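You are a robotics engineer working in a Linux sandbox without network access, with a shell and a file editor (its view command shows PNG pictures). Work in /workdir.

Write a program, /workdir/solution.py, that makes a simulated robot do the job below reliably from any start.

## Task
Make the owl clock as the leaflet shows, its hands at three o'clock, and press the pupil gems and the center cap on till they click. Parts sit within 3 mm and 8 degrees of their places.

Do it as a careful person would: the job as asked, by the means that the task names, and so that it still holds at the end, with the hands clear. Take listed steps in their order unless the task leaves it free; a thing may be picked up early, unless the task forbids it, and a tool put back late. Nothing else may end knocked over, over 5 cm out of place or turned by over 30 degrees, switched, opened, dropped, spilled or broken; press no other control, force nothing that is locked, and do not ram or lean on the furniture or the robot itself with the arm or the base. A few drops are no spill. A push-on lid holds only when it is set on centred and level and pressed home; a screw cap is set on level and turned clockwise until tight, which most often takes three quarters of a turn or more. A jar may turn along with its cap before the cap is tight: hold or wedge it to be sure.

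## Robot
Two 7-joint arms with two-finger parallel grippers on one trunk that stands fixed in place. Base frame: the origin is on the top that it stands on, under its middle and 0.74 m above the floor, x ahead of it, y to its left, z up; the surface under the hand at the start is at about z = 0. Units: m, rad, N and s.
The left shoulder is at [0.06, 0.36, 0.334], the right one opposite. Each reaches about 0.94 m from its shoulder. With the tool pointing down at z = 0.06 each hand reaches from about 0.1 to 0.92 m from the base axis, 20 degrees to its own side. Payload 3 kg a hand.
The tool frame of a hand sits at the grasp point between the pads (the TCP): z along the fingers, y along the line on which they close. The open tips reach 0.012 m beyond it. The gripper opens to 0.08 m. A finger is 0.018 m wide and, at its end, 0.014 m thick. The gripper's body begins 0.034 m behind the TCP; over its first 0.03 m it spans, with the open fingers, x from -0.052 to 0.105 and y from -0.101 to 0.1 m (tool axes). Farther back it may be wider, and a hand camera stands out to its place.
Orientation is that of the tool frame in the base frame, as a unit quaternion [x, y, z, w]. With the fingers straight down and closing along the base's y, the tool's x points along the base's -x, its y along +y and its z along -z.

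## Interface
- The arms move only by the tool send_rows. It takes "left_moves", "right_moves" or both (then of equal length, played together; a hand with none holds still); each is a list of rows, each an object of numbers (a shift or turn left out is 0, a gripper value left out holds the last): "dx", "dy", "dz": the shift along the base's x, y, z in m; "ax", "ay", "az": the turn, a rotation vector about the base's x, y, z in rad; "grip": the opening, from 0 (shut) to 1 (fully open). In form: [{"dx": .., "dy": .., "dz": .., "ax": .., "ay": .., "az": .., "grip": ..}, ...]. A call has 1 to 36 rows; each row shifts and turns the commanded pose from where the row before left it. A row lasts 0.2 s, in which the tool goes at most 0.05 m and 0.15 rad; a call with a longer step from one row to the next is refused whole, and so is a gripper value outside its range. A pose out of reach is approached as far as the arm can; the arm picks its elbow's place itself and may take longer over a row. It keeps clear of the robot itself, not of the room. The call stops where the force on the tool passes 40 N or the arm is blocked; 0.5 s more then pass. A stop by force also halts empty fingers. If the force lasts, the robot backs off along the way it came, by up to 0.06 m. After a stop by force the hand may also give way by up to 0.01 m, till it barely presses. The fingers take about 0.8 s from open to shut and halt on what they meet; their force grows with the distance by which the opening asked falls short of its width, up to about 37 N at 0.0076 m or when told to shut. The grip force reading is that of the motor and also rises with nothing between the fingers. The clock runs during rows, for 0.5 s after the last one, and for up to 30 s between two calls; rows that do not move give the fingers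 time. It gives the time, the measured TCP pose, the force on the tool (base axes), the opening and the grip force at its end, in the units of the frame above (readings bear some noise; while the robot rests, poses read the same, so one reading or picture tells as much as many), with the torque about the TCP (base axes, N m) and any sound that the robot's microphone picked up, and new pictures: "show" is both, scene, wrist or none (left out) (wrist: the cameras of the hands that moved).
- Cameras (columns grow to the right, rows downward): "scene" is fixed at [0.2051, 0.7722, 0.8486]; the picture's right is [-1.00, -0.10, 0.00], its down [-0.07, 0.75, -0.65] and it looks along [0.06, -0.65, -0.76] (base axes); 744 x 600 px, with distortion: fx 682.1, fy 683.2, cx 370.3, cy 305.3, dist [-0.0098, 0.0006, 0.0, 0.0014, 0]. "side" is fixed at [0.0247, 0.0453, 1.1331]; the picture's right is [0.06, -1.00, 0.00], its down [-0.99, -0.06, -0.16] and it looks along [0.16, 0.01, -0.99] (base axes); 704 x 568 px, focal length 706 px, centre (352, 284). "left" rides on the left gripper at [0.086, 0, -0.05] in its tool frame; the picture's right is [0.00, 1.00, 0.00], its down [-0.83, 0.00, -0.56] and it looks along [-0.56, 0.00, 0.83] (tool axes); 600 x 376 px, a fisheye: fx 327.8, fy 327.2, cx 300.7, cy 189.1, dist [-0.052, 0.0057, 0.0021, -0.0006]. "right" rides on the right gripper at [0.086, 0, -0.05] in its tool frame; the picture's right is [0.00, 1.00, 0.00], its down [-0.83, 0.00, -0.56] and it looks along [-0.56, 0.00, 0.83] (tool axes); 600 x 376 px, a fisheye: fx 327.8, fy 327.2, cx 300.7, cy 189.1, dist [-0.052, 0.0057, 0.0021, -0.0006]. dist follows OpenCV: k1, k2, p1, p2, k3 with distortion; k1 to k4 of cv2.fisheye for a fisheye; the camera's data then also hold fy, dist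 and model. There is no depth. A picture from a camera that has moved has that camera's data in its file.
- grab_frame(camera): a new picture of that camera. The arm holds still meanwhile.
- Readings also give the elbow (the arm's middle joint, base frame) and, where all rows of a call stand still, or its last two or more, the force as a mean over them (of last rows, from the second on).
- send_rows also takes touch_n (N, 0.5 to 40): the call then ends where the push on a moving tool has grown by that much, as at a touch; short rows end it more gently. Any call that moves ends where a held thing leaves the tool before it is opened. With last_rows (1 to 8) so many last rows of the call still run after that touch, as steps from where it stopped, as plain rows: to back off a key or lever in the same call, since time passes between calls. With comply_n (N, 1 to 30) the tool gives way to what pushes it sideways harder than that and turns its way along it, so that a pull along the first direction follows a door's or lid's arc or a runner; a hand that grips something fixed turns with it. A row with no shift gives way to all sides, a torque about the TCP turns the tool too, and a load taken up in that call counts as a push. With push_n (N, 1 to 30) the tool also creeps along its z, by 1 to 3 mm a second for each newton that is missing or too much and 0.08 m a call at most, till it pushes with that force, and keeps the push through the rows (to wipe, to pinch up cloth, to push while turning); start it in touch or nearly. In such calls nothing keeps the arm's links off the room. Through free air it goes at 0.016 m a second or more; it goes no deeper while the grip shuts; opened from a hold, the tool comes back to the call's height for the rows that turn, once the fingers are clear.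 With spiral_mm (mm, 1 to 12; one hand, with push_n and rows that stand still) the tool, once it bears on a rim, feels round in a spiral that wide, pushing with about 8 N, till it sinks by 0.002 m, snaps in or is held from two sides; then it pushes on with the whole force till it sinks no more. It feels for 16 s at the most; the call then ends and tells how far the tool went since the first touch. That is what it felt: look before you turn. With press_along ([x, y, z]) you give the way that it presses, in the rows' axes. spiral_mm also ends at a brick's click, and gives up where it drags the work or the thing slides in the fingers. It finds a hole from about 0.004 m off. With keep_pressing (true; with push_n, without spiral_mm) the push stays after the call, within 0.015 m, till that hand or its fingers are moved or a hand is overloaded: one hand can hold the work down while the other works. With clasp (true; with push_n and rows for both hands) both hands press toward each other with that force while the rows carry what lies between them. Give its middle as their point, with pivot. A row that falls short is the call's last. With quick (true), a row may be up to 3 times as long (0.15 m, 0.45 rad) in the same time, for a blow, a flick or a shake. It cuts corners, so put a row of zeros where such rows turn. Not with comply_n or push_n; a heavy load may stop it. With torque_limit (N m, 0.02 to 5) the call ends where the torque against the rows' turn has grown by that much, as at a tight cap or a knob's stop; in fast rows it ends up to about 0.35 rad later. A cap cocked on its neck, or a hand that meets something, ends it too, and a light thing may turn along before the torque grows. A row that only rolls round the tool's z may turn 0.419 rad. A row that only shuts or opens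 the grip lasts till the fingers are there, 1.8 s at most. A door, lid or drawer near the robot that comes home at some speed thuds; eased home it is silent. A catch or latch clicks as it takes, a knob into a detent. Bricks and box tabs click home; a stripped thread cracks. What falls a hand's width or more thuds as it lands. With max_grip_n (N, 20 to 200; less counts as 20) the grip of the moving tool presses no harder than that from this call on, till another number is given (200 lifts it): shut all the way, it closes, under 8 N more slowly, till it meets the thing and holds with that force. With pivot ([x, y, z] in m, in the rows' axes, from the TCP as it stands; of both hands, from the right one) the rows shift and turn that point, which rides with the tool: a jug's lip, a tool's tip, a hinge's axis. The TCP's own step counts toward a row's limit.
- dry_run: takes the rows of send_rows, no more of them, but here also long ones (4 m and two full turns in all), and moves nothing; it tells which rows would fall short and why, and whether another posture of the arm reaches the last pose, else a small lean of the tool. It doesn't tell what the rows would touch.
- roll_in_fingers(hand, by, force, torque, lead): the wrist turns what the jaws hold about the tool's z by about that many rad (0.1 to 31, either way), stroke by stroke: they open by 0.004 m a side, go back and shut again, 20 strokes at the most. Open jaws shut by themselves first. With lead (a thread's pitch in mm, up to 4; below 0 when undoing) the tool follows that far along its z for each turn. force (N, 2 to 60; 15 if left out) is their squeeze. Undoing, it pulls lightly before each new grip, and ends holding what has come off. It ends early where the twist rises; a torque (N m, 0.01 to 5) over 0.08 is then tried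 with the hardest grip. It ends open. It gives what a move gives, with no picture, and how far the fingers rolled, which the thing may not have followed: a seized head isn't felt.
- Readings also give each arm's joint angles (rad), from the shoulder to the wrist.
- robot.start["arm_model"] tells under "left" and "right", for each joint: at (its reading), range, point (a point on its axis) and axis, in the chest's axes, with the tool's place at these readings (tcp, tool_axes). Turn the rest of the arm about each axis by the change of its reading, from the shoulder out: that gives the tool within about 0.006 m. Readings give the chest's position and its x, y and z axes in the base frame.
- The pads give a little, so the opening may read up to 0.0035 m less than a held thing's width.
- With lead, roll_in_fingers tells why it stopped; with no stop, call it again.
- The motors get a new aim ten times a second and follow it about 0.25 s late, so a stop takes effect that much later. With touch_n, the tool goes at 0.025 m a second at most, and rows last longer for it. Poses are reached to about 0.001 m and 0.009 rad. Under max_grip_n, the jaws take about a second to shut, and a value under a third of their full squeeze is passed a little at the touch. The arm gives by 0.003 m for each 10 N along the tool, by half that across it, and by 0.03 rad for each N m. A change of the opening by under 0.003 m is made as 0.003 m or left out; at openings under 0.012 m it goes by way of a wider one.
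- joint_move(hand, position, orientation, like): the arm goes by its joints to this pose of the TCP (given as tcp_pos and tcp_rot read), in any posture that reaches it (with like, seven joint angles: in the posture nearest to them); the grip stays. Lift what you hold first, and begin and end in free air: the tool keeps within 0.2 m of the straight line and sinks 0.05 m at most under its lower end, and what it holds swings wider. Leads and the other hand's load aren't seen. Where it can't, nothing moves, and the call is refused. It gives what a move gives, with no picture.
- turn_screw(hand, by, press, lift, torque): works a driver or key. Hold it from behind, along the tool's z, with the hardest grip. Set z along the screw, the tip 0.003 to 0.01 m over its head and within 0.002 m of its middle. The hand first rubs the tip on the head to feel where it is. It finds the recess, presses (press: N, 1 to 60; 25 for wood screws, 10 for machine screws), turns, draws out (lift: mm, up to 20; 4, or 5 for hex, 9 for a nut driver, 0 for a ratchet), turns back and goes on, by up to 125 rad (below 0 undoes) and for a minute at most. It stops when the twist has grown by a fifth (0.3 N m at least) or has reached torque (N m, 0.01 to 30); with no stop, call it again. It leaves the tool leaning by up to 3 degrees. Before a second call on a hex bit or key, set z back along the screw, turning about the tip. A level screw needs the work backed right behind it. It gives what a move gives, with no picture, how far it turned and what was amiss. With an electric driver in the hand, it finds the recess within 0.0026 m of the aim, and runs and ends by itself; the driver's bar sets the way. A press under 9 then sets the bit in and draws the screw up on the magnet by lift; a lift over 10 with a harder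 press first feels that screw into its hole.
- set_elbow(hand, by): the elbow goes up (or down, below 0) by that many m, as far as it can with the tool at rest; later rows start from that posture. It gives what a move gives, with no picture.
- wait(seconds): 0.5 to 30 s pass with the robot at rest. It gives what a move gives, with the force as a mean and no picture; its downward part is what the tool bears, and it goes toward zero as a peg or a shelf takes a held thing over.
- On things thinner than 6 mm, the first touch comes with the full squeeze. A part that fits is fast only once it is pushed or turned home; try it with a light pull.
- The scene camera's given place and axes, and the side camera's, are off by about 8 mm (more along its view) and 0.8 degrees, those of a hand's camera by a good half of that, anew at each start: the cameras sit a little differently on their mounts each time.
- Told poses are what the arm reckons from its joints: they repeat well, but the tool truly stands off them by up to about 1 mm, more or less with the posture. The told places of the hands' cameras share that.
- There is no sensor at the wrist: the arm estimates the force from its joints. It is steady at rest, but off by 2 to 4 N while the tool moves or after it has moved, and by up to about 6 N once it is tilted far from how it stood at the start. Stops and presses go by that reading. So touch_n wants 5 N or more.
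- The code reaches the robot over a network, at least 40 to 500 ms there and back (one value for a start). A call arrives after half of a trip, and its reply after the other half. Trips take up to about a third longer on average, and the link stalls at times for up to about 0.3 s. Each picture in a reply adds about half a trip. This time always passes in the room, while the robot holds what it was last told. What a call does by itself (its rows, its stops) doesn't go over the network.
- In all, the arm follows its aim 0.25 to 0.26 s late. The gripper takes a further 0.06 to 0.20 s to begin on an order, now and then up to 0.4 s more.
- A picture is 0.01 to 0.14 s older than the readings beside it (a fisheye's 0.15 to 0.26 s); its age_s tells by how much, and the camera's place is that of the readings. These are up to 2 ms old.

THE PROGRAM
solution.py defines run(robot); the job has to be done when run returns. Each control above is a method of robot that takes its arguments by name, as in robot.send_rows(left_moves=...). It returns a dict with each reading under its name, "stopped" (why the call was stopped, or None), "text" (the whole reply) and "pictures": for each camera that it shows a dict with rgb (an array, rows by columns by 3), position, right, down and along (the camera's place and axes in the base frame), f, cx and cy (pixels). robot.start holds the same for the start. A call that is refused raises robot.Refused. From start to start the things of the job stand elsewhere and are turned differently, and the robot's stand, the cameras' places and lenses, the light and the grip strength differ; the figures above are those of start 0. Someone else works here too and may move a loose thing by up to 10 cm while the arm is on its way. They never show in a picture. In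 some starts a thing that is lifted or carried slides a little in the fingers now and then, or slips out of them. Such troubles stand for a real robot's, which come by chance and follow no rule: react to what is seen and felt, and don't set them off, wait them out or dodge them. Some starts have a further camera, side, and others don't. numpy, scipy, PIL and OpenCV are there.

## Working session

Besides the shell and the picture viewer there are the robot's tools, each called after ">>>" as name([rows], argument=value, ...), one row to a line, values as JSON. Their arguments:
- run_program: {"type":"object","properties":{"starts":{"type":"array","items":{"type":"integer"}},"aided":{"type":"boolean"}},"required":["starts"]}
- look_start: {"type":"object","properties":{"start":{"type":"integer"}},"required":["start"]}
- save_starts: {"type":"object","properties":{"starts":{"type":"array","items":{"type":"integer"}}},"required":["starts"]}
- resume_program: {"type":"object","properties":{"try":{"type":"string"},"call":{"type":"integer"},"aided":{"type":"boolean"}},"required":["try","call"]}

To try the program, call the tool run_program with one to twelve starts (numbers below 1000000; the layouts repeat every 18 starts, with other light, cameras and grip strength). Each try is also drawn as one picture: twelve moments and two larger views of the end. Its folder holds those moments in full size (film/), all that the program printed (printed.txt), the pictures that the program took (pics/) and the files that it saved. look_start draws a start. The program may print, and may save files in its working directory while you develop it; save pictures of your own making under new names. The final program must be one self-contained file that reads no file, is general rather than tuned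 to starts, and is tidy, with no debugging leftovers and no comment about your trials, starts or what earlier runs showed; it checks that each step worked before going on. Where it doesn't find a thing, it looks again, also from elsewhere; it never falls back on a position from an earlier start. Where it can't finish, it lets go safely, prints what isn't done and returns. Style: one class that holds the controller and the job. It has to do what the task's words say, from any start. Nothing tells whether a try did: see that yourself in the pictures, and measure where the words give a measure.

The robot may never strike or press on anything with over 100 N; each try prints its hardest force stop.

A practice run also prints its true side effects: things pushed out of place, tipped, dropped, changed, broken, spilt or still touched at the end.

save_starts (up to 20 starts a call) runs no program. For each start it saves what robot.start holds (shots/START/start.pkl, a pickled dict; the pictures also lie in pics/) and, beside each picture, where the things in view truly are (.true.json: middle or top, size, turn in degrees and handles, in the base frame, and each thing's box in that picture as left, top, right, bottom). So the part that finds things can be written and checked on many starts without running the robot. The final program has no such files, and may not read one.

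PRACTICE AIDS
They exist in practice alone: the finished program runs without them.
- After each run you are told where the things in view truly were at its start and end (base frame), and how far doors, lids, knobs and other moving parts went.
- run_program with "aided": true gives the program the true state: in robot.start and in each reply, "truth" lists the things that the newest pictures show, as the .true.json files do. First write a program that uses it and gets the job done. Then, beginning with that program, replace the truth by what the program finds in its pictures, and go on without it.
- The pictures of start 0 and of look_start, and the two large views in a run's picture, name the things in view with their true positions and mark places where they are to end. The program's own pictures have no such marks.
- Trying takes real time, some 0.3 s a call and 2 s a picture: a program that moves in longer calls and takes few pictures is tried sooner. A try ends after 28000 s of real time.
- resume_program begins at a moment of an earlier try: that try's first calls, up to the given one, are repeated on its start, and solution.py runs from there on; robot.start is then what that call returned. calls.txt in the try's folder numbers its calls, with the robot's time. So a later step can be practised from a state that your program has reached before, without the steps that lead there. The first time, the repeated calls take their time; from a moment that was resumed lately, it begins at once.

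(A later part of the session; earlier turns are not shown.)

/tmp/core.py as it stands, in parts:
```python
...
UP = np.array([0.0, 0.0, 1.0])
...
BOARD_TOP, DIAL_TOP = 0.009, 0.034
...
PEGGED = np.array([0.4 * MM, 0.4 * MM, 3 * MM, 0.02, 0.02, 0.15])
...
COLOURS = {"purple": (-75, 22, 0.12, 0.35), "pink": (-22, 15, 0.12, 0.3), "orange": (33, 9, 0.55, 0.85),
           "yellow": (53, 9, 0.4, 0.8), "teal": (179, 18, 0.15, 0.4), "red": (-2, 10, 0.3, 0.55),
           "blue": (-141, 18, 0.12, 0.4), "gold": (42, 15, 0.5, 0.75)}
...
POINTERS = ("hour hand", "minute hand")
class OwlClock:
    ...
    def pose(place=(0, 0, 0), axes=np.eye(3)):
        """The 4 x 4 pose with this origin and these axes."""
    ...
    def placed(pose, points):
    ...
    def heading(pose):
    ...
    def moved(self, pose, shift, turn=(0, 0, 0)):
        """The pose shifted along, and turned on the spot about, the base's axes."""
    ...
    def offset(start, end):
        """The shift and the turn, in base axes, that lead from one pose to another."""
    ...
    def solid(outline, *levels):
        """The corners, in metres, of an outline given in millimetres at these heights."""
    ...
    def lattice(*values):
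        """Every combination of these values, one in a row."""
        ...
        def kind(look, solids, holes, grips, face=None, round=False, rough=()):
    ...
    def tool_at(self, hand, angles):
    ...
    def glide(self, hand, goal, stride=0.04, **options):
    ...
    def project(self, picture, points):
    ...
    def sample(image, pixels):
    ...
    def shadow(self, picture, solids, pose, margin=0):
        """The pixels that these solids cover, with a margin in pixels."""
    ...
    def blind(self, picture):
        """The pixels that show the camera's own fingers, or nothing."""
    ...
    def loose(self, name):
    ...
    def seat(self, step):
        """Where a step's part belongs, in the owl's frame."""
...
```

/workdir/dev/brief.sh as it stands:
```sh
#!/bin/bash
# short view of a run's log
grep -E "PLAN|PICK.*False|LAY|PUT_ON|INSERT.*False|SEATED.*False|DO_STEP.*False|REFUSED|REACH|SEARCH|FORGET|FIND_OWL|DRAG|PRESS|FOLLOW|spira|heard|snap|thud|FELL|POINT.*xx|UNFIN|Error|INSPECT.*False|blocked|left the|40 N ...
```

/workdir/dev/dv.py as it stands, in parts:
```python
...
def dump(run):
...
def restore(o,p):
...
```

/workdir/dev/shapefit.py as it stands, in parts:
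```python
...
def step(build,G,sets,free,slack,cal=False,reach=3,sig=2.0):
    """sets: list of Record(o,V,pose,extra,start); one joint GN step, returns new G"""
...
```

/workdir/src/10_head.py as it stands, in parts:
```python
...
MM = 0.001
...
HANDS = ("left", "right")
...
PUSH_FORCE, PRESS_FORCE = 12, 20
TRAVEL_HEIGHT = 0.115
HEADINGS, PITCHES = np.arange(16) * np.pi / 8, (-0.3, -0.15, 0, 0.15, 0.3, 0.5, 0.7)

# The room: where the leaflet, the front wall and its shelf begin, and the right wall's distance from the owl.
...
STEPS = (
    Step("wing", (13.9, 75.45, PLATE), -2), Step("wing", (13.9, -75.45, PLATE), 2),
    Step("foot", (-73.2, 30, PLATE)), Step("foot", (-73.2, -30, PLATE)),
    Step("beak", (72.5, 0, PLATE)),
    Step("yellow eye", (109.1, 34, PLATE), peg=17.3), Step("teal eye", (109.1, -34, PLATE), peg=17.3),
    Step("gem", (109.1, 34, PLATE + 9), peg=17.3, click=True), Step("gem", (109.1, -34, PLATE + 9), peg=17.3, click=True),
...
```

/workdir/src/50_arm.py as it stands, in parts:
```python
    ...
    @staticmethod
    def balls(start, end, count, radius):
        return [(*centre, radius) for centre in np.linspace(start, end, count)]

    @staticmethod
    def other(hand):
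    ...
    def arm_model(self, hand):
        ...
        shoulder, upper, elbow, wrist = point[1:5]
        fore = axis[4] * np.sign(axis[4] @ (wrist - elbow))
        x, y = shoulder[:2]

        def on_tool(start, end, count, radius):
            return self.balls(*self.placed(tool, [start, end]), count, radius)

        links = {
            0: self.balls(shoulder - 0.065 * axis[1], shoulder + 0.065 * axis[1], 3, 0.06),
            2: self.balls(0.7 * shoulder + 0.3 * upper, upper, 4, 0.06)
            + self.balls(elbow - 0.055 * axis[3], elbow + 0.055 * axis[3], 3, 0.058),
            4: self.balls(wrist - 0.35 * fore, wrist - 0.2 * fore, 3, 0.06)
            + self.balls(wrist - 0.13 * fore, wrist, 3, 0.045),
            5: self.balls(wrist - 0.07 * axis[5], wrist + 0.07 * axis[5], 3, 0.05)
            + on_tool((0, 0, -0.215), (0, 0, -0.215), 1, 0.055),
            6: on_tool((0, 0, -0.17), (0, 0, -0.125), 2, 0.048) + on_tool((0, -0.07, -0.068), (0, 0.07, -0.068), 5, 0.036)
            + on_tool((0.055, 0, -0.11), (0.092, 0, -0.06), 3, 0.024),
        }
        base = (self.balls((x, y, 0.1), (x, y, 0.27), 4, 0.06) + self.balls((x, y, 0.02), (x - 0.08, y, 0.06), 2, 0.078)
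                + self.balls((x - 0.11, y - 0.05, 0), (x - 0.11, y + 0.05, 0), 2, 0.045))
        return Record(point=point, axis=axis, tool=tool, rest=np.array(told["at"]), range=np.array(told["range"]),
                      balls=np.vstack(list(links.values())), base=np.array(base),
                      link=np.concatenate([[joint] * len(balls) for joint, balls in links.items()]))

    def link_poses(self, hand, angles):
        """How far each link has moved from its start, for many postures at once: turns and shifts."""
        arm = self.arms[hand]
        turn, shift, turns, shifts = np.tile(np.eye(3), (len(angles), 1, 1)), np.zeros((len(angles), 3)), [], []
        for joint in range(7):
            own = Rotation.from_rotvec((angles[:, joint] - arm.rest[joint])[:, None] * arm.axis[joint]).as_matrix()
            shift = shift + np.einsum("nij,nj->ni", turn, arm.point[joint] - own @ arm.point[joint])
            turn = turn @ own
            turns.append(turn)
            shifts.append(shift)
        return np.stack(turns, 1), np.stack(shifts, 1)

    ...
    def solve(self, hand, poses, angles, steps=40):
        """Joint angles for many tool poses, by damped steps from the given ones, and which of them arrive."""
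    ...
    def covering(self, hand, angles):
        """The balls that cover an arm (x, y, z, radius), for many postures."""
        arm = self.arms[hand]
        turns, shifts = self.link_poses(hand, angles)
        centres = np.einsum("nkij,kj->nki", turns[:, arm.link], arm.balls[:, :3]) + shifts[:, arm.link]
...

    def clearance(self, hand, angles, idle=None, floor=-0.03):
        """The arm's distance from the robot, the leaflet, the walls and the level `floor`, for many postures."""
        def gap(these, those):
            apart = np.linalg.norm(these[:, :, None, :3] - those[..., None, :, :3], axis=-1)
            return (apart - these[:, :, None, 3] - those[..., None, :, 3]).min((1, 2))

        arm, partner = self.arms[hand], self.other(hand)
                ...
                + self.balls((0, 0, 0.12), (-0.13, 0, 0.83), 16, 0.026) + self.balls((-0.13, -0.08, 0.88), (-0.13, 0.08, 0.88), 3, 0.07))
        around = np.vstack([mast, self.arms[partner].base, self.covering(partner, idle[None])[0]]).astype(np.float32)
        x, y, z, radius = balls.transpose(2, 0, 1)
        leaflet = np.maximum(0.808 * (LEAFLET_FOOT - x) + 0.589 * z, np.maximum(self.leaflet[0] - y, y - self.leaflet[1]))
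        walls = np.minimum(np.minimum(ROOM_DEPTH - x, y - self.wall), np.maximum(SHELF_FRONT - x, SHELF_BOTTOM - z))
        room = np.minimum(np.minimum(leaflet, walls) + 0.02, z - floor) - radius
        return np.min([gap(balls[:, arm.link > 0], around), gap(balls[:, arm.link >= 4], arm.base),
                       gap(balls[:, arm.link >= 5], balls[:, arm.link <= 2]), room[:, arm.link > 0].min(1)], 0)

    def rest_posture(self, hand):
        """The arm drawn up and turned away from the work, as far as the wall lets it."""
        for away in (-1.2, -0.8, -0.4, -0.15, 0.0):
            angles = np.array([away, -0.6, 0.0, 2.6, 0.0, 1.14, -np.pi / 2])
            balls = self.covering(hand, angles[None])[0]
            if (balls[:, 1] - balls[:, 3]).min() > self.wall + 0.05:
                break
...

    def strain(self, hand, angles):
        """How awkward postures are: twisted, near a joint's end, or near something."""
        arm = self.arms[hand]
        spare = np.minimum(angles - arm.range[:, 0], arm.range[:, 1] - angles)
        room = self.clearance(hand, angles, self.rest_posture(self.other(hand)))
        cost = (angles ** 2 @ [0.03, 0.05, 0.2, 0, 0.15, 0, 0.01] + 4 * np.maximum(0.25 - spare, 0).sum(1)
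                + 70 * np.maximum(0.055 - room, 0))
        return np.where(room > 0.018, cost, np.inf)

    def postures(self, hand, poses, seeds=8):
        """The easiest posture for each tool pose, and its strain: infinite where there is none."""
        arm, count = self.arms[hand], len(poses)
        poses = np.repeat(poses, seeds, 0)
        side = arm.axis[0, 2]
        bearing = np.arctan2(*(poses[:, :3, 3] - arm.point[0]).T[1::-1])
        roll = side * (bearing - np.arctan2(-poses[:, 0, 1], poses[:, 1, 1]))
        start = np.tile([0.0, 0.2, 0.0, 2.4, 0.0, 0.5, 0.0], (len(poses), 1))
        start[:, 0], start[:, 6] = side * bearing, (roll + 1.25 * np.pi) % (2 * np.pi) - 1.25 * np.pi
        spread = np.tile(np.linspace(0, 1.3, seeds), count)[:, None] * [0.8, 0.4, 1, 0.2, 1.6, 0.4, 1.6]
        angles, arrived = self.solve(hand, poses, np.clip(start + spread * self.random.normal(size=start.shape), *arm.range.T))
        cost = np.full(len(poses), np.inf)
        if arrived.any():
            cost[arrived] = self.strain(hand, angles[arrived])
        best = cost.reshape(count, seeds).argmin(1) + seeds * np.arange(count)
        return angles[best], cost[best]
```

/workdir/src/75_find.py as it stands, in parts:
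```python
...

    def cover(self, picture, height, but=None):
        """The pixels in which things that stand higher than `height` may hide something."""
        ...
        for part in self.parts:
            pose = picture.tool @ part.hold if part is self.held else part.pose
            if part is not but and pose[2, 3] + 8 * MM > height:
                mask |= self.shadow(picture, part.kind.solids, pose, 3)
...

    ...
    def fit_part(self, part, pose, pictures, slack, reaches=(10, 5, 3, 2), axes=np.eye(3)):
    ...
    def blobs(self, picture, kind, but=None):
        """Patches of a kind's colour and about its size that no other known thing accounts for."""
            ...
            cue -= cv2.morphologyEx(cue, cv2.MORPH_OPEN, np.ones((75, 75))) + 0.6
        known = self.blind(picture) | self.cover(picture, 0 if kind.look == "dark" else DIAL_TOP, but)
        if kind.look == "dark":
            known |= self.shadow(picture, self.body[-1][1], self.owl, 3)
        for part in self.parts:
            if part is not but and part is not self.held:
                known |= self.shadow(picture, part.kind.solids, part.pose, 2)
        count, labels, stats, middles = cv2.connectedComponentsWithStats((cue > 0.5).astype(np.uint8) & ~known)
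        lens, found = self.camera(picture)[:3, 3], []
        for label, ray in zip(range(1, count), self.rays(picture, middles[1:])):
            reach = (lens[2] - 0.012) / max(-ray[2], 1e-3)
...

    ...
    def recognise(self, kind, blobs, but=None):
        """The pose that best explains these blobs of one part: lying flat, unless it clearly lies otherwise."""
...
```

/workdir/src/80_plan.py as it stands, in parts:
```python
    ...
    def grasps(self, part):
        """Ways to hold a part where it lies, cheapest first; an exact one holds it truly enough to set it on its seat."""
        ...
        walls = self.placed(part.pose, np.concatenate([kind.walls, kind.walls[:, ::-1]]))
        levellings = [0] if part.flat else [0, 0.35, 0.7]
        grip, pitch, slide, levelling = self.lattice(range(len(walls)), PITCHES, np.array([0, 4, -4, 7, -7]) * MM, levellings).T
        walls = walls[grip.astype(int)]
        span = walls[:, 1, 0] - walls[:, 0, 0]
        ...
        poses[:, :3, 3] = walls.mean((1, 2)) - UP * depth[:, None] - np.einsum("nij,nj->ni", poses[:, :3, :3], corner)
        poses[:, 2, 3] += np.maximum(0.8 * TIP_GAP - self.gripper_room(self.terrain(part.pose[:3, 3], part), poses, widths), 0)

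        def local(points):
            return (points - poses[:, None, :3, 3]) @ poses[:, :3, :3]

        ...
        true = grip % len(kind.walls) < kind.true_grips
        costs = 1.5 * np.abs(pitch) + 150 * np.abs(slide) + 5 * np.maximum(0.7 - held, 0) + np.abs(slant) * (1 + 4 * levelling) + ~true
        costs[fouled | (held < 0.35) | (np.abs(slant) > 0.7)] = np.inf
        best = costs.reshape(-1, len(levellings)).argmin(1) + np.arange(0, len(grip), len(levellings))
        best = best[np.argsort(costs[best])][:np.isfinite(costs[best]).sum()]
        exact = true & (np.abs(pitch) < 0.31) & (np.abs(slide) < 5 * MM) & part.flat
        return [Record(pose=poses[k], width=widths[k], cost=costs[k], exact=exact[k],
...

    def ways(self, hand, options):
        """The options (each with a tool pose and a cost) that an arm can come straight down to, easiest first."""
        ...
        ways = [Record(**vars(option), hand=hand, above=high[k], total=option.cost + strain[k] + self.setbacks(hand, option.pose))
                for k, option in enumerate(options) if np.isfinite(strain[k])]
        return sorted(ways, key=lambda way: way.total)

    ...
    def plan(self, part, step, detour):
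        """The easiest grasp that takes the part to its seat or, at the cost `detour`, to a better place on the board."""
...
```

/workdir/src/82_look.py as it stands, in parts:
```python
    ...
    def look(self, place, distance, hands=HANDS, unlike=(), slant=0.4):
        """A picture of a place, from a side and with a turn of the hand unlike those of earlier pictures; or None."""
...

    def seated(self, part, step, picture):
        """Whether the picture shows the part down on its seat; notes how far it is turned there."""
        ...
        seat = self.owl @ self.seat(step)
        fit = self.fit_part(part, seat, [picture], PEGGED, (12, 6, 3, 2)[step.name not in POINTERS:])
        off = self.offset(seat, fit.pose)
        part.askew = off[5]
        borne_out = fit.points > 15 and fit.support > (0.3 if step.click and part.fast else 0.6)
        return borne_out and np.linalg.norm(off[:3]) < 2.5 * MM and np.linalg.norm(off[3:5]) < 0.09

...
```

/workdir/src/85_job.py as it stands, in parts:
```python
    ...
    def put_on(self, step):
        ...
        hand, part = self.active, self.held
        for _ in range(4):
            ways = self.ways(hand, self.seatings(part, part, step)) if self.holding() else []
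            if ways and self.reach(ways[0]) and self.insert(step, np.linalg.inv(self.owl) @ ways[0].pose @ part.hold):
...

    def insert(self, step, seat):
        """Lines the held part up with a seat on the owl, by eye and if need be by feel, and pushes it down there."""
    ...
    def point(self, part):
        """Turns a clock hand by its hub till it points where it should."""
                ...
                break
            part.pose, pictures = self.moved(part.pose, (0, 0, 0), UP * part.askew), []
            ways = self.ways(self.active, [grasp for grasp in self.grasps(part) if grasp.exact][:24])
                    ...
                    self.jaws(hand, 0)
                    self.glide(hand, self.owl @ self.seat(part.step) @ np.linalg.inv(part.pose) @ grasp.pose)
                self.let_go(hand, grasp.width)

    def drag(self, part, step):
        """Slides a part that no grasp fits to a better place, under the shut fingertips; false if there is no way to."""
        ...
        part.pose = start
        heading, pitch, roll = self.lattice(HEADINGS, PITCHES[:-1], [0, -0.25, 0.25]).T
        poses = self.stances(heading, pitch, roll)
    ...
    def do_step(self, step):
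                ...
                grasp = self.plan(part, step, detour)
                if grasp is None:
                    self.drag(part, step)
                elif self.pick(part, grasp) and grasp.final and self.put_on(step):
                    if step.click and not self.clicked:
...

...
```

```bash
cd /workdir && python - <<'EOF'
def sub(f,a,b):
    s=open(f).read(); assert s.count(a)==1,(f,a,s.count(a)); open(f,'w').write(s.replace(a,b))
f='src/50_arm.py'
sub(f,'''    def balls(start, end, count, radius):
        return [(*centre, radius) for centre in np.linspace(start, end, count)]
''','''    def balls(start, end, count, radius, guard=0.0):
        """A row of balls: centre, radius, and the radius by which the robot keeps them off its arms' bases."""
        return [(*centre, radius, radius + guard) for centre in np.linspace(start, end, count)]
''')
sub(f,'''        def on_tool(start, end, count, radius):
            return self.balls(*self.placed(tool, [start, end]), count, radius)
''','''        def on_tool(start, end, *size):
            return self.balls(*self.placed(tool, [start, end]), *size)
''')
sub(f,'0: self.balls(shoulder - 0.065 * axis[1], shoulder + 0.065 * axis[1], 3, 0.06),','0: self.balls(shoulder - 0.062 * axis[1], shoulder + 0.062 * axis[1], 3, 0.07),')
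sub(f,'wrist + 0.07 * axis[5], 3, 0.05)','wrist + 0.07 * axis[5], 3, 0.05, 0.008)')
sub(f,'on_tool((0, 0, -0.215), (0, 0, -0.215), 1, 0.055)','on_tool((0, 0, -0.215), (0, 0, -0.215), 1, 0.052)')
sub(f,'(0, 0.07, -0.068), 5, 0.036)','(0, 0.07, -0.068), 5, 0.036, 0.008)')
sub(f,'(0.092, 0, -0.06), 3, 0.024)','(0.092, 0, -0.06), 3, 0.024, -0.02)')
sub(f,'''        base = (self.balls((x, y, 0.1), (x, y, 0.27), 4, 0.06) + self.balls((x, y, 0.02), (x - 0.08, y, 0.06), 2, 0.078)
                + self.balls((x - 0.11, y - 0.05, 0), (x - 0.11, y + 0.05, 0), 2, 0.045))
''','''        base = (self.balls((x, y, 0.19), (x, y, 0.26), 2, 0.066) + self.balls((x, y, 0.06), (x - 0.08, y, 0.06), 2, 0.09)
                + self.balls((x, y, 0.13), (x, y, 0.13), 1, 0.082) + self.balls((x - 0.11, y - 0.05, 0), (x - 0.11, y + 0.05, 0), 2, 0.06))
''')
sub(f,'(x, y, z, radius), for many postures','for many postures')
sub(f,'''        def gap(these, those):
            apart = np.linalg.norm(these[:, :, None, :3] - those[..., None, :, :3], axis=-1)
            return (apart - these[:, :, None, 3] - those[..., None, :, 3]).min((1, 2))
''','''        def gap(these, those, guarded=True):
            apart = np.linalg.norm(these[:, :, None, :3] - those[..., None, :, :3], axis=-1)
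            return (apart - these[:, :, None, 3 + guarded] - those[..., None, :, 3]).min((1, 2))
''')
sub(f,'''        around = np.vstack([mast, self.arms[partner].base, self.covering(partner, idle[None])[0]]).astype(np.float32)
        x, y, z, radius = balls.transpose(2, 0, 1)
''','''        around = np.vstack([self.arms[partner].base, self.covering(partner, idle[None])[0]]).astype(np.float32)
        x, y, z, radius, _ = balls.transpose(2, 0, 1)
''')
sub(f,'''        return np.min([gap(balls[:, arm.link > 0], around), gap(balls[:, arm.link >= 4], arm.base),
                       gap(balls[:, arm.link >= 5], balls[:, arm.link <= 2]), room[:, arm.link > 0].min(1)], 0)
''','''        return np.min([gap(balls[:, arm.link > 0], np.float32(mast), False), gap(balls[:, arm.link > 0], around),
                       gap(balls[:, arm.link >= 4], arm.base), gap(balls[:, arm.link >= 5], balls[:, arm.link <= 2]),
                       room[:, arm.link > 0].min(1)], 0)
''')
s=open(f).read(); a=s.index('    def strain(')
s=s[:a]+'''    def strain(self, hand, angles):
        """How awkward postures are: twisted, near a joint's end, or near something; from CRAMPED on, too near."""
        arm = self.arms[hand]
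        spare = np.minimum(angles - arm.range[:, 0], arm.range[:, 1] - angles)
        room = self.clearance(hand, angles, self.rest_posture(self.other(hand)))
        return (angles ** 2 @ [0.03, 0.05, 0.2, 0, 0.15, 0, 0.01] + 4 * np.maximum(0.25 - spare, 0).sum(1)
                + 90 * np.maximum(0.045 - room, 0) + CRAMPED * (room < 0.017))

    def postures(self, hand, poses, seeds=8):
        """The easiest posture for each tool pose, and its strain: infinite where there is none."""
        arm = self.arms[hand]
        side = arm.axis[0, 2]
        bearing = np.arctan2(*(poses[:, :3, 3] - arm.point[0]).T[1::-1])
        roll = side * (bearing - np.arctan2(-poses[:, 0, 1], poses[:, 1, 1]))
        best, least = np.tile([0.0, 0.2, 0.0, 2.4, 0.0, 0.5, 0.0], (len(poses), 1)), np.full(len(poses), np.inf)
        best[:, 0], best[:, 6] = side * bearing, (roll + 1.25 * np.pi) % (2 * np.pi) - 1.25 * np.pi
        chosen = np.arange(len(poses))
        for widest in (1.3, 0.9):
            spread = np.tile(np.linspace(0, widest, seeds), len(chosen))[:, None] * [0.8, 0.4, 1, 0.2, 1.6, 0.4, 1.6]
            start = np.repeat(best[chosen], seeds, 0) + spread * self.random.normal(size=spread.shape)
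            angles, arrived = self.solve(hand, np.repeat(poses[chosen], seeds, 0), np.clip(start, *arm.range.T))
            cost = np.where(arrived, self.strain(hand, angles), np.inf).reshape(-1, seeds)
            best[chosen], least[chosen] = angles[cost.argmin(1) + seeds * np.arange(len(chosen))], cost.min(1)
            chosen = np.flatnonzero((least > 1.5) & (least < CRAMPED + 7))
            if least.min() < 0.7 or not len(chosen):
                break
        return best, np.where(least < CRAMPED, least, np.inf)
'''
open(f,'w').write(s)
sub('src/80_plan.py','for k, option in enumerate(options) if np.isfinite(strain[k])]','for k, option in enumerate(options) if strain[k] < CRAMPED]')
sub('src/10_head.py','TRAVEL_HEIGHT = 0.115\n','TRAVEL_HEIGHT = 0.115\nCRAMPED = 100\n')
sub('src/10_head.py','(-0.3, -0.15, 0, 0.15, 0.3, 0.5, 0.7)','(-0.35, -0.15, 0, 0.15, 0.3, 0.5, 0.7, 0.9)')
f='src/80_plan.py'
sub(f,'''        levellings = [0] if part.flat else [0, 0.35, 0.7]
        grip, pitch, slide, levelling = self.lattice(range(len(walls)), PITCHES, np.array([0, 4, -4, 7, -7]) * MM, levellings).T
''','''        levellings, lifts = [0] if part.flat else [0, 0.35, 0.7], [0, 2 * MM]
        grip, pitch, slide, levelling, lift = self.lattice(range(len(walls)), PITCHES, np.array([0, 4, -4, 7, -7]) * MM, levellings, lifts).T
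''')
sub(f,'''poses, widths), 0)

        def local''','''poses, widths), 0) + lift

        def local''')
sub(f,'''        best = costs.reshape(-1, len(levellings)).argmin(1) + np.arange(0, len(grip), len(levellings))
''','''        variants = len(levellings) * len(lifts)
        best = costs.reshape(-1, variants).argmin(1) + np.arange(0, len(grip), variants)
''')
sub(f,'np.abs(slant) * (1 + 4 * levelling) + ~true','np.abs(slant) * (1 + 4 * levelling) + 200 * lift + ~true')
sub(f,'exact = true & (np.abs(pitch) < 0.31) &','exact = true & (np.abs(pitch) < 0.36) &')
sub('src/85_job.py','PITCHES[:-1]','PITCHES[:-2]')
EOF
cat > /tmp/t.py <<'EOF'
import sys,time; sys.path.insert(0,'/workdir/dev')
from dv import *
o,D=dump('012_start6'); restore(o,D[-8]); part=o.loose('minute hand')[0]
G=o.grasps(part); print(len(G))
for hand in HANDS:
    t=time.time(); W=o.ways(hand,G); print(hand,len(W),time.time()-t)
    for w in W[:8]: print('  %.1f %.1f'%(w.total,w.cost),w.pose[:3,2],(w.pose[:3,3]*1e3).round(),w.above,'%.0f'%(1e3*o.clearance(hand,w.above[None],o.rest_posture(o.other(hand)))[0]))
t=time.time(); w=o.plan(part,STEPS[10],2); print(w and (w.hand,w.total,w.final),time.time()-t)
EOF
python /tmp/t.py; timeout 500 python dev/t_plan.py 5 9 10 15 2>&1 | tail -30 | cut -c1-160
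```

```text
347
left 1 1.6602294445037842
  4.6 2.0 [-0.11 -0.33 -0.94] [  97. -239.   17.] [ 1.17  0.44  0.32  2.25  0.07  0.15 -0.51] 18
right 0 1.4666688442230225
('left', np.float64(4.6110799674497756), True) 4.8486328125
5 18s  wing:r wing:l foot:r3.6 foot:ls4.8>l beak:l yell:l teal:l gem:r gem:r1.1 hour:l minu:ls>l cap:l
9 14s  wing:l wing:l foot:r foot:r3.4 beak:r yell:r teal:r gem:r gem:r1.1 hour:l minu:l2.4 cap:l
10 16s  wing:r wing:l foot:r foot:r2.2 beak:l yell:l teal:l gem:r gem:r hour:l2.3 minu:l cap:l
15 16s  wing:l wing:l foot:rs5.2>r foot:r3.5 beak:r yell:r teal:r gem:r gem:r hour:l minu:l cap:l
```

```bash
cd /workdir && cat > /tmp/t.py <<'EOF'
import sys,time; sys.path.insert(0,'/workdir/dev')
from dv import *
o,D=dump('012_start6'); restore(o,D[-8]); part=o.loose('minute hand')[0]
for q in ([-0.4,-0.6,0,2.6,0,1.14,-1.57],[-1.2,-0.6,0,2.6,0,1.14,-1.57],[-1.2,-0.6,0.4,2.6,0,1.14,-1.57],[-1.2,-0.6,0.8,2.6,0,1.14,-1.57],[-1.2,-0.6,1.2,2.6,0,1.14,-1.57],[-1.2,-0.4,.8,2.4,0,1.14,-1.57],[-1.2,-0.4,1.0,2.4,0.3,1.14,-1.57]):
    q=np.array(q); B=o.covering('right',q[None])[0]; T=o.tool_at('right',q)
    print(q,'tool',T[:3,3],T[:3,2],'elbow',B[8,:3],'ymin %.2f'%(B[:,1]-B[:,3]).min(),'xmax %.2f zmax %.2f'%((B[:,0]+B[:,3]).max(),(B[:,2]+B[:,3]).max()),o.clearance('right',q[None],o.rest_posture('left')))
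EOF
python /tmp/t.py
```

```text
[-0.4  -0.6   0.    2.6   0.    1.14 -1.57] tool [ 0.39 -0.5   0.35] [ 0. -0. -1.] elbow [-0.04 -0.32  0.64] ymin -0.61 xmax 0.49 zmax 0.76 [0.06]
[-1.2  -0.6   0.    2.6   0.    1.14 -1.57] tool [ 0.19 -0.7   0.35] [ 0. -0. -1.] elbow [ 0.02 -0.26  0.64] ymin -0.80 xmax 0.27 zmax 0.76 [-0.05]
[-1.2  -0.6   0.4   2.6   0.    1.14 -1.57] tool [ 0.29 -0.63  0.34] [-0.19 -0.12 -0.97] elbow [ 0.05 -0.24  0.64] ymin -0.72 xmax 0.39 zmax 0.75 [0.03]
[-1.2  -0.6   0.8   2.6   0.    1.14 -1.57] tool [ 0.37 -0.55  0.3 ] [-0.32 -0.28 -0.9 ] elbow [ 0.07 -0.22  0.63] ymin -0.63 xmax 0.49 zmax 0.73 [0.07]
[-1.2  -0.6   1.2   2.6   0.    1.14 -1.57] tool [ 0.4  -0.44  0.24] [-0.38 -0.47 -0.8 ] elbow [ 0.08 -0.19  0.61] ymin -0.52 xmax 0.53 zmax 0.70 [0.07]
[-1.2  -0.4   0.8   2.4   0.    1.14 -1.57] tool [ 0.44 -0.55  0.32] [-0.22 -0.2  -0.95] elbow [ 0.09 -0.27  0.65] ymin -0.64 xmax 0.56 zmax 0.76 [0.05]
[-1.2  -0.4   1.    2.4   0.3   1.14 -1.57] tool [ 0.48 -0.43  0.28] [-0.16 -0.02 -0.99] elbow [ 0.09 -0.26  0.64] ymin -0.54 xmax 0.59 zmax 0.75 [0.05]
```

```bash
cd /workdir && python - <<'EOF'
def sub(f,a,b):
    s=open(f).read(); assert s.count(a)==1,(f,a,s.count(a)); open(f,'w').write(s.replace(a,b))
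sub('src/50_arm.py','''        for away in (-1.2, -0.8, -0.4, -0.15, 0.0):
            angles = np.array([away, -0.6, 0.0, 2.6, 0.0, 1.14, -np.pi / 2])
''','''        for away, twist in ((-1.2, 0), (-1.2, 0.8), (-0.4, 0), (-0.15, 0), (0, 0)):
            angles = np.array([away, -0.6, twist, 2.6, 0.0, 1.14, -np.pi / 2])
''')
EOF
cat > /tmp/t.py <<'EOF'
import sys,time; sys.path.insert(0,'/workdir/dev')
from dv import *
o,D=dump('012_start6'); restore(o,D[-8]); part=o.loose('minute hand')[0]
G=o.grasps(part); print(len(G))
for hand in HANDS:
    t=time.time(); W=o.ways(hand,G); print(hand,len(W),time.time()-t)
    idle=o.rest_posture(o.other(hand))
    for w in W[:8]:
        lo=o.solve(hand,w.pose[None],w.above[None])[0]
        print('  %.1f %.1f'%(w.total,w.cost),w.pose[:3,2],(w.pose[:3,3]*1e3).round(),w.above,'%.0f %.0f'%(1e3*o.clearance(hand,w.above[None],idle)[0],1e3*o.clearance(hand,lo,idle)[0]))
    q,c=o.postures(hand,np.array([g.pose for g in G])); ok=np.flatnonzero(np.isfinite(c))
    print(' low only:',[(G[k].pose[:3,2].round(2).tolist(),round(1e3*o.clearance(hand,q[k][None],idle)[0])) for k in ok][:12])
t=time.time(); w=o.plan(part,STEPS[10],2); print(w and (w.hand,w.total,w.final),time.time()-t)
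EOF
python /tmp/t.py
```

```text
347
left 1 1.5601985454559326
  4.6 2.0 [-0.11 -0.33 -0.94] [  97. -239.   17.] [ 1.17  0.44  0.32  2.25  0.07  0.15 -0.51] 32 17
 low only: [([-0.11, -0.33, -0.94], 17)]
right 0 1.265864610671997
 low only: [([-0.11, -0.33, -0.94], 17)]
('left', np.float64(4.612154698008489), True) 3.877584218978882
```

```bash
cd /workdir && cat > /tmp/t.py <<'EOF'
import sys,time; sys.path.insert(0,'/workdir/dev')
from dv import *
o,D=dump('012_start6'); restore(o,D[-8]); part=o.loose('minute hand')[0]
G=o.grasps(part); hand='left'; arm=o.arms[hand]; idle=o.rest_posture('right')
u=np.array([0.29,0.957,0])
for g in G:
    if -g.pose[:3,2]@u>0.3 and abs(g.pose[:3,1]@u)<0.45:
        n=30; st=o.random.uniform(*arm.range.T,(n,7)); st[:,1]=0.4; st[:,3]=2.2; st[:,0]=1
        q,ok=o.solve(hand,np.repeat(g.pose[None],n,0),st,60); c=np.where(ok,o.clearance(hand,q,idle),-1); q=q[c.argmax()]
        B=o.covering(hand,q[None])[0]; X=np.vstack([o.arms['right'].base,o.covering('right',idle[None])[0]])
        Dm=np.linalg.norm(B[:,None,:3]-X[:,:3],axis=2)-B[:,None,4]-X[:,3]; i,j=np.unravel_index(Dm.argmin(),Dm.shape)
        print('%.1f'%g.cost,g.pose[:3,2],(g.pose[:3,3]*1e3).round(),'%.0f'%(c.max()*1e3),i,j,'%.0f'%(Dm.min()*1e3),q)
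EOF
python /tmp/t.py
```

```text
2.0 [-0.22 -0.26 -0.94] [  97. -239.   17.] 8 25 2 8 [ 0.18  1.68  1.29  2.   -1.77  1.01 -0.07]
2.0 [-0.11 -0.33 -0.94] [  97. -239.   17.] 17 24 2 17 [ 1.37  0.68  0.2   2.14  0.58  0.   -0.96]
2.0 [ 0.03 -0.34 -0.94] [  96. -239.   17.] 9 23 2 9 [ 1.51  0.68 -0.02  2.19 -0.11 -0.07  0.12]
2.3 [-0.31 -0.37 -0.88] [  97. -239.   17.] -3 29 4 -3 [ 1.26  0.94  0.    1.59 -2.21 -0.53 -1.82]
2.3 [-0.15 -0.46 -0.88] [  97. -238.   17.] -9 29 4 -9 [ 1.15  0.86  0.27  1.68 -2.81 -0.22 -0.91]
2.3 [ 0.04 -0.48 -0.88] [  96. -238.   17.] -4 29 4 -4 [ 0.25  1.45  1.17  2.1  -2.16  0.88 -2.03]
2.6 [-0.42 -0.49 -0.76] [  98. -238.   18.] 14 29 4 14 [ 1.56  0.67 -0.09  2.03  1.76  0.53  0.73]
2.6 [-0.2  -0.61 -0.76] [  97. -237.   18.] 11 29 4 11 [1.28 0.71 0.25 1.94 2.38 0.19 0.33]
2.6 [ 0.05 -0.64 -0.76] [  96. -237.   18.] 13 29 4 13 [ 0.44  1.11  0.94  2.08 -2.45  0.56 -1.48]
2.6 [-0.22 -0.26 -0.94] [  95. -242.   18.] 4 25 2 4 [ 1.75  0.69 -0.2   2.02  1.16  0.38 -1.75]
2.6 [-0.11 -0.33 -0.94] [  96. -243.   18.] 14 24 2 14 [ 0.38  1.24  1.05  2.01 -1.68  0.65  0.53]
2.6 [ 0.03 -0.34 -0.94] [  97. -243.   18.] 5 23 2 5 [ 0.86  0.82  0.54  2.01 -1.45  0.28  1.09]
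2.9 [-0.31 -0.37 -0.88] [  95. -241.   19.] -6 29 4 -6 [ 0.14  1.68  1.23  2.02 -1.77  0.82 -3.23]
2.9 [-0.15 -0.46 -0.88] [  96. -242.   19.] -13 29 4 -13 [ 1.18  0.84  0.17  1.73 -2.37 -0.23 -1.35]
2.9 [ 0.04 -0.48 -0.88] [  97. -242.   19.] -7 29 4 -7 [ 1.45  0.72  0.12  2.21  0.33 -0.31 -3.45]
```

```bash
cd /workdir && python - <<'EOF'
def sub(f,a,b):
    s=open(f).read(); assert s.count(a)==1,(f,a,s.count(a)); open(f,'w').write(s.replace(a,b))
sub('src/50_arm.py','(room < 0.017)','(room < 0.015)')
sub('src/50_arm.py','np.minimum(leaflet, walls) + 0.02,','np.minimum(leaflet, walls) + 0.015,')
sub('src/85_job.py','PITCHES[:-2]','PITCHES')
sub('src/85_job.py','''                if grasp is None:
                    self.drag(part, step)
                elif self.pick''','''                if (grasp is None or grasp.total > 7) and self.drag(part, step) or grasp is None:
                    pass
                elif self.pick''')
sub('src/82_look.py','''    def seated(self''','''    def blade_turn(self, part, seat, picture):
        """How far from its seat's direction the picture shows a clock hand's blade; 0 if it shows none."""
        blade = self.solid(self.lattice(np.linspace(15, 27, 7), [-2, 0, 2]), 1.6)
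        turns = np.radians(np.arange(-180, 180, 3))
        points = np.array([self.placed(self.moved(seat, 0, UP * turn), blade) for turn in turns])
        cue = self.cue(picture, part.kind.look, self.sample(picture.rgb, self.project(picture, points))).mean(1)
        return turns[(cue - 0.001 * np.abs(turns)).argmax()] * (cue.max() > 0.6)

    def seated(self''')
sub('src/82_look.py','''        fit = self.fit_part(part, seat, [picture], PEGGED, (12, 6, 3, 2)[step.name not in POINTERS:])
''','''        turn = self.blade_turn(part, seat, picture) if step.name in POINTERS else 0
        fit = self.fit_part(part, self.moved(seat, 0, UP * turn), [picture], PEGGED, (6, 3, 2))
''')
sub('src/82_look.py','''        off = self.offset(seat, fit.pose)
        part.askew = off[5]
''','''        off = self.offset(self.moved(seat, 0, UP * turn), fit.pose)
        part.askew = turn + off[5]
''')
sub('src/85_job.py','''        for _ in range(4):
            picture = self.look(part.pose[:3, 3], 0.17''','''        for _ in range(7):
            picture = self.look(part.pose[:3, 3], 0.17''')
sub('src/85_job.py','''                    self.glide(hand, self.owl @ self.seat(part.step) @ np.linalg.inv(part.pose) @ grasp.pose)
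''','''                    turned = self.moved(part.pose, 0, -UP * np.clip(part.askew, -1, 1))
                    self.glide(hand, turned @ np.linalg.inv(part.pose) @ grasp.pose)
''')
sub('src/85_job.py','self.moved(part.pose, (0, 0, 0), UP * part.askew), []','self.moved(part.pose, 0, UP * part.askew), []')
sub('src/75_find.py','''        known = self.blind(picture) | self.cover(picture, 0 if kind.look == "dark" else DIAL_TOP, but)
        if kind.look == "dark":
            known |= self.shadow(picture, self.body[-1][1], self.owl, 3)
        for part in self.parts:
            if part is not but and part is not self.held:
                known |= self.shadow(picture, part.kind.solids, part.pose, 2)
''','''        known = self.blind(picture)
        if kind.look == "dark":
            known |= self.cover(picture, -1, but)
        if kind.look not in ("red", "blue", "purple", "pink", "teal"):
            known |= self.shadow(picture, self.body[-1][1], self.owl, 3)
        for part in self.parts:
            if part is not but and self.alike(kind.look, part.kind.look):
                known |= self.shadow(picture, part.kind.solids, self.whereabouts(part, picture), 2)
''')
sub('src/75_find.py','''    def cover(self, picture, height, but=None):''','''    def whereabouts(self, part, picture):
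        return picture.tool @ part.hold if part is self.held else part.pose

    @staticmethod
    def alike(look, other):
        """Whether two colours are near enough in hue to be taken for one another."""
        return look in COLOURS and other in COLOURS and np.cos(np.radians(COLOURS[look][0] - COLOURS[other][0])) > 0.3

    def cover(self, picture, height, but=None):''')
sub('src/75_find.py','''            pose = picture.tool @ part.hold if part is self.held else part.pose
''','''            pose = self.whereabouts(part, picture)
''')
sub('src/75_find.py','if kind.look not in ("red", "blue", "purple", "pink", "teal"):','if kind.look in ("dark", "gold", "orange", "yellow"):')
EOF
sed -n '/def do_step/,/return False$/p' src/85_job.py >/dev/null
cat > /tmp/t.py <<'EOF'
import sys,time; sys.path.insert(0,'/workdir/dev')
from dv import *
o,D=dump('012_start9')
for i in (138,139,140,141):
    restore(o,D[i]); part=o.loose('minute hand')[0]; part.fast=True
    print(o.seated(part,STEPS[10],D[i]),np.degrees(part.askew))
B=[o.blobs(D[i],part.kind,part) for i in (140,141)]; f=o.recognise(part.kind,B[0][:1]+B[1][:1],part); print(f.support,f.flat,f.pose[:3,3],np.degrees(o.heading(f.pose)))
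o,D=dump('012_start6'); restore(o,D[-8]); part=o.loose('minute hand')[0]
def reach(w): print('reach',w.hand,w.total,w.pose[:3,2],w.pose[:3,3],o.clearance(w.hand,o.solve(w.hand,w.pose[None],w.above[None])[0],o.rest_posture(o.other(w.hand)))); return False
o.reach=reach; t=time.time(); o.drag(part,STEPS[10]); print(time.time()-t)
EOF
python /tmp/t.py; dev/brief.sh runs/012_start8 150 | grep -v "PUT_ON.*True\|snap\|FELL" | head -50
```

```text
True 44.266678743363606
True 44.44799458248524
True 44.485308617501076
True 44.35533766253745
0.9938650306748467 True [0.28 0.09 0.04] 50.7339217037651
reach right 2.3563050637263903 [-0.3  -0.72 -0.62] [ 0.1  -0.24  0.02] [0.03]
reach right 2.810907849206035 [-0.55 -0.55 -0.62] [ 0.1  -0.24  0.02] [0.03]
reach right 3.047954450821808 [-0.55 -0.55 -0.62] [ 0.1  -0.24  0.02] [0.03]
reach right 2.3565389398868053 [-0.55 -0.55 -0.62] [ 0.1  -0.24  0.02] [0.03]
40.5294451713562
 7 #4 FIND_OWL .. -> pic0
 100 #52 PLAN wing[298.9 319.9 7.1] h78 l9 TILTED -> way(right False tot2.2 g0.6 w33 at[301. 332. 20.] z[0.04, -0.01, -1.0] yaw78)
 141 #77 LAY wing -> None
 151 #84 PLAN wing[318. 232.3 8.6] h0 l0 -> way(right True tot0.6 g0.5 w33 at[326. 232. 23.] z[0.0, -0.0, -1.0] yaw0)
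 204 #121 FORGET minute hand[ 159.5 -228.3 -0. ] h-75 l0 -> None
 204 #121 PLAN wing[ 345.1 -340.2 8.8] h-145 l0 -> way(left True tot0.5 g0.0 w33 at[ 339. -345. 23.] z[0.0, -0.0, -1.0] yaw-145)
 274 #164 PLAN foot[133.1 108.2 0.3] h12 l0 -> way(right True tot1.7 g1.5 w36 at[131. 108. 17.] z[-0.29, -0.06, -0.96] yaw-168)
 334 #204 FORGET foot[205.3 271.2 9.1] h155 l0 -> None
 334 #204 INSPECT foot[205.3 271.2 9.1] h155 l0 -> False
 379 #229 SEARCH foot -> None
 394 #237 FORGET foot[109.4 701.5 0.4] h-164 l0 -> None
 394 #237 INSPECT foot[109.4 701.5 0.4] h-164 l0 -> False
 399 #240 SEARCH foot -> None
 421 #250 FORGET foot[ -49.7 1160.5 -0.2] h-170 l0 -> None
 421 #250 INSPECT foot[ -49.7 1160.5 -0.2] h-170 l0 -> False
 426 #253 SEARCH foot -> None
 426 #253 FORGET foot[ -98.7 1507.5 0.1] h-167 l0 -> None
 426 #253 INSPECT foot[ -98.7 1507.5 0.1] h-167 l0 -> False
 426 #253 REACH way(left tot0.3 g0.0 w0 at[349. -24. 195.] z[-0.28, 0.28, -0.92] yaw-45) -> False
 456 #263 SEARCH foot -> None
 470 #271 FORGET foot[205.6 271.7 9.1] h155 l0 -> None
 470 #271 INSPECT foot[205.6 271.7 9.1] h155 l0 -> False
 480 #276 SEARCH foot -> None
 494 #284 PLAN foot[205.8 272.2 9.1] h155 l0 -> way(right False tot2.1 g1.5 w36 at[209. 271. 26.] z[-0.27, 0.12, -0.96] yaw155)
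 539 #309 FOLLOW_HOLD pic75 -> True
 551 #317 LAY foot -> None
 562 #324 PLAN foot[361.8 123.9 9.3] h-2 l0 -> way(left True tot0.1 g0.0 w36 at[359. 124. 24.] z[-0.0, -0.0, -1.0] yaw178)
 620 #364 PLAN beak[ 465.3 -172. 8.6] h-142 l0 -> way(left False tot1.6 g1.5 w24 at[ 464. -175. 23.] z[0.0, -0.0, -1.0] yaw7)
 659 #388 LAY beak -> None
 670 #395 PLAN beak[364.1 120. 8.7] h9 l0 -> way(left True tot0.5 g0.5 w23 at[370. 121. 23.] z[0.0, -0.0, -1.0] yaw9)
 720 #432 FORGET hour hand[ 161. -183.4 0.1] h154 l0 -> None
 720 #432 PLAN yellow eye[ 400.9 -194.5 9.1] h36 l0 -> way(left True tot0.1 g0.0 w52 at[ 401. -194. 23.] z[0.0, 0.0, -1.0] yaw-77)
 773 #470 PLAN teal eye[414.7 199.4 9. ] h84 l0 -> way(left True tot0.2 g0.0 w52 at[415. 199. 23.] z[-0.0, -0.0, -1.0] yaw-29)
 824 #507 PLAN gem[294.8 116.5 9. ] h45 l0 -> way(right True tot0.0 g0.0 w18 at[295. 117. 23.] z[-0.0, 0.0, -1.0] yaw67)
 873 #538 send r False push_=12 spira=3.5 z57.7 [0. 0. 0.] [0. 0. 0.] F[-1.3 2.2 1.7] w17.8
 888 #549 PLAN gem[278.9 154.5 8.9] h170 l0 -> way(right True tot0.1 g0.0 w18 at[279. 154. 23.] z[-0.0, 0.0, -1.0] yaw80)
 955 #595 SEARCH hour hand -> None
 968 #602 PLAN hour hand[ 163.7 -179.1 7.8] h160 l17 TILTED -> way(left False tot1.3 g1.0 w18 at[ 159. -178. 23.] z[0.2, -0.23, -0.95] yaw-112)
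1019 #630 LAY hour hand -> None
1030 #637 PLAN hour hand[331.2 140. 8.9] h-91 l0 -> way(right True tot0.1 g0.0 w18 at[331. 140. 23.] z[0.0, -0.0, -1.0] yaw67)
1092 #680 PLAN minute hand[ 162.4 -227.7 4.9] h-74 l41 TILTED -> way(left False tot3.5 g1.1 w18 at[ 156. -227. 19.] z[-0.3, -0.03, -0.95] yaw-3)
1103 #685 REFUSED joint_move it found no way there; nothing moved 
1106 #687 REFUSED joint_move it found no way there; nothing moved 
1108 #689 REFUSED joint_move it found no way there; nothing moved 
1113 #692 PICK minute hand[ 162.4 -227.7 4.9] h-74 l41 TILTED -> False
1122 #698 PLAN minute hand[ 162.2 -228.2 4.8] h-75 l40 TILTED -> way(left False tot4.1 g3.0 w18 at[ 152. -227. 21.] z[-0.08, -0.26, -0.96] yaw13)
1162 #724 LAY minute hand -> None
1174 #732 PLAN minute hand[330.1 151.7 8.8] h-45 l0 -> way(right True tot0.1 g0.0 w18 at[330. 152. 23.] z[-0.0, 0.0, -1.0] yaw45)
1239 #776 PLAN cap[ 321.6 -224.6 8.5] h162 l0 -> way(left True tot0.6 g0.5 w16 at[ 322. -225. 23.] z[0.0, 0.0, -1.0] yaw-63)
1302 #818 SEATED foot[217.2 9.2 33.6] h0 l0 -> False
```

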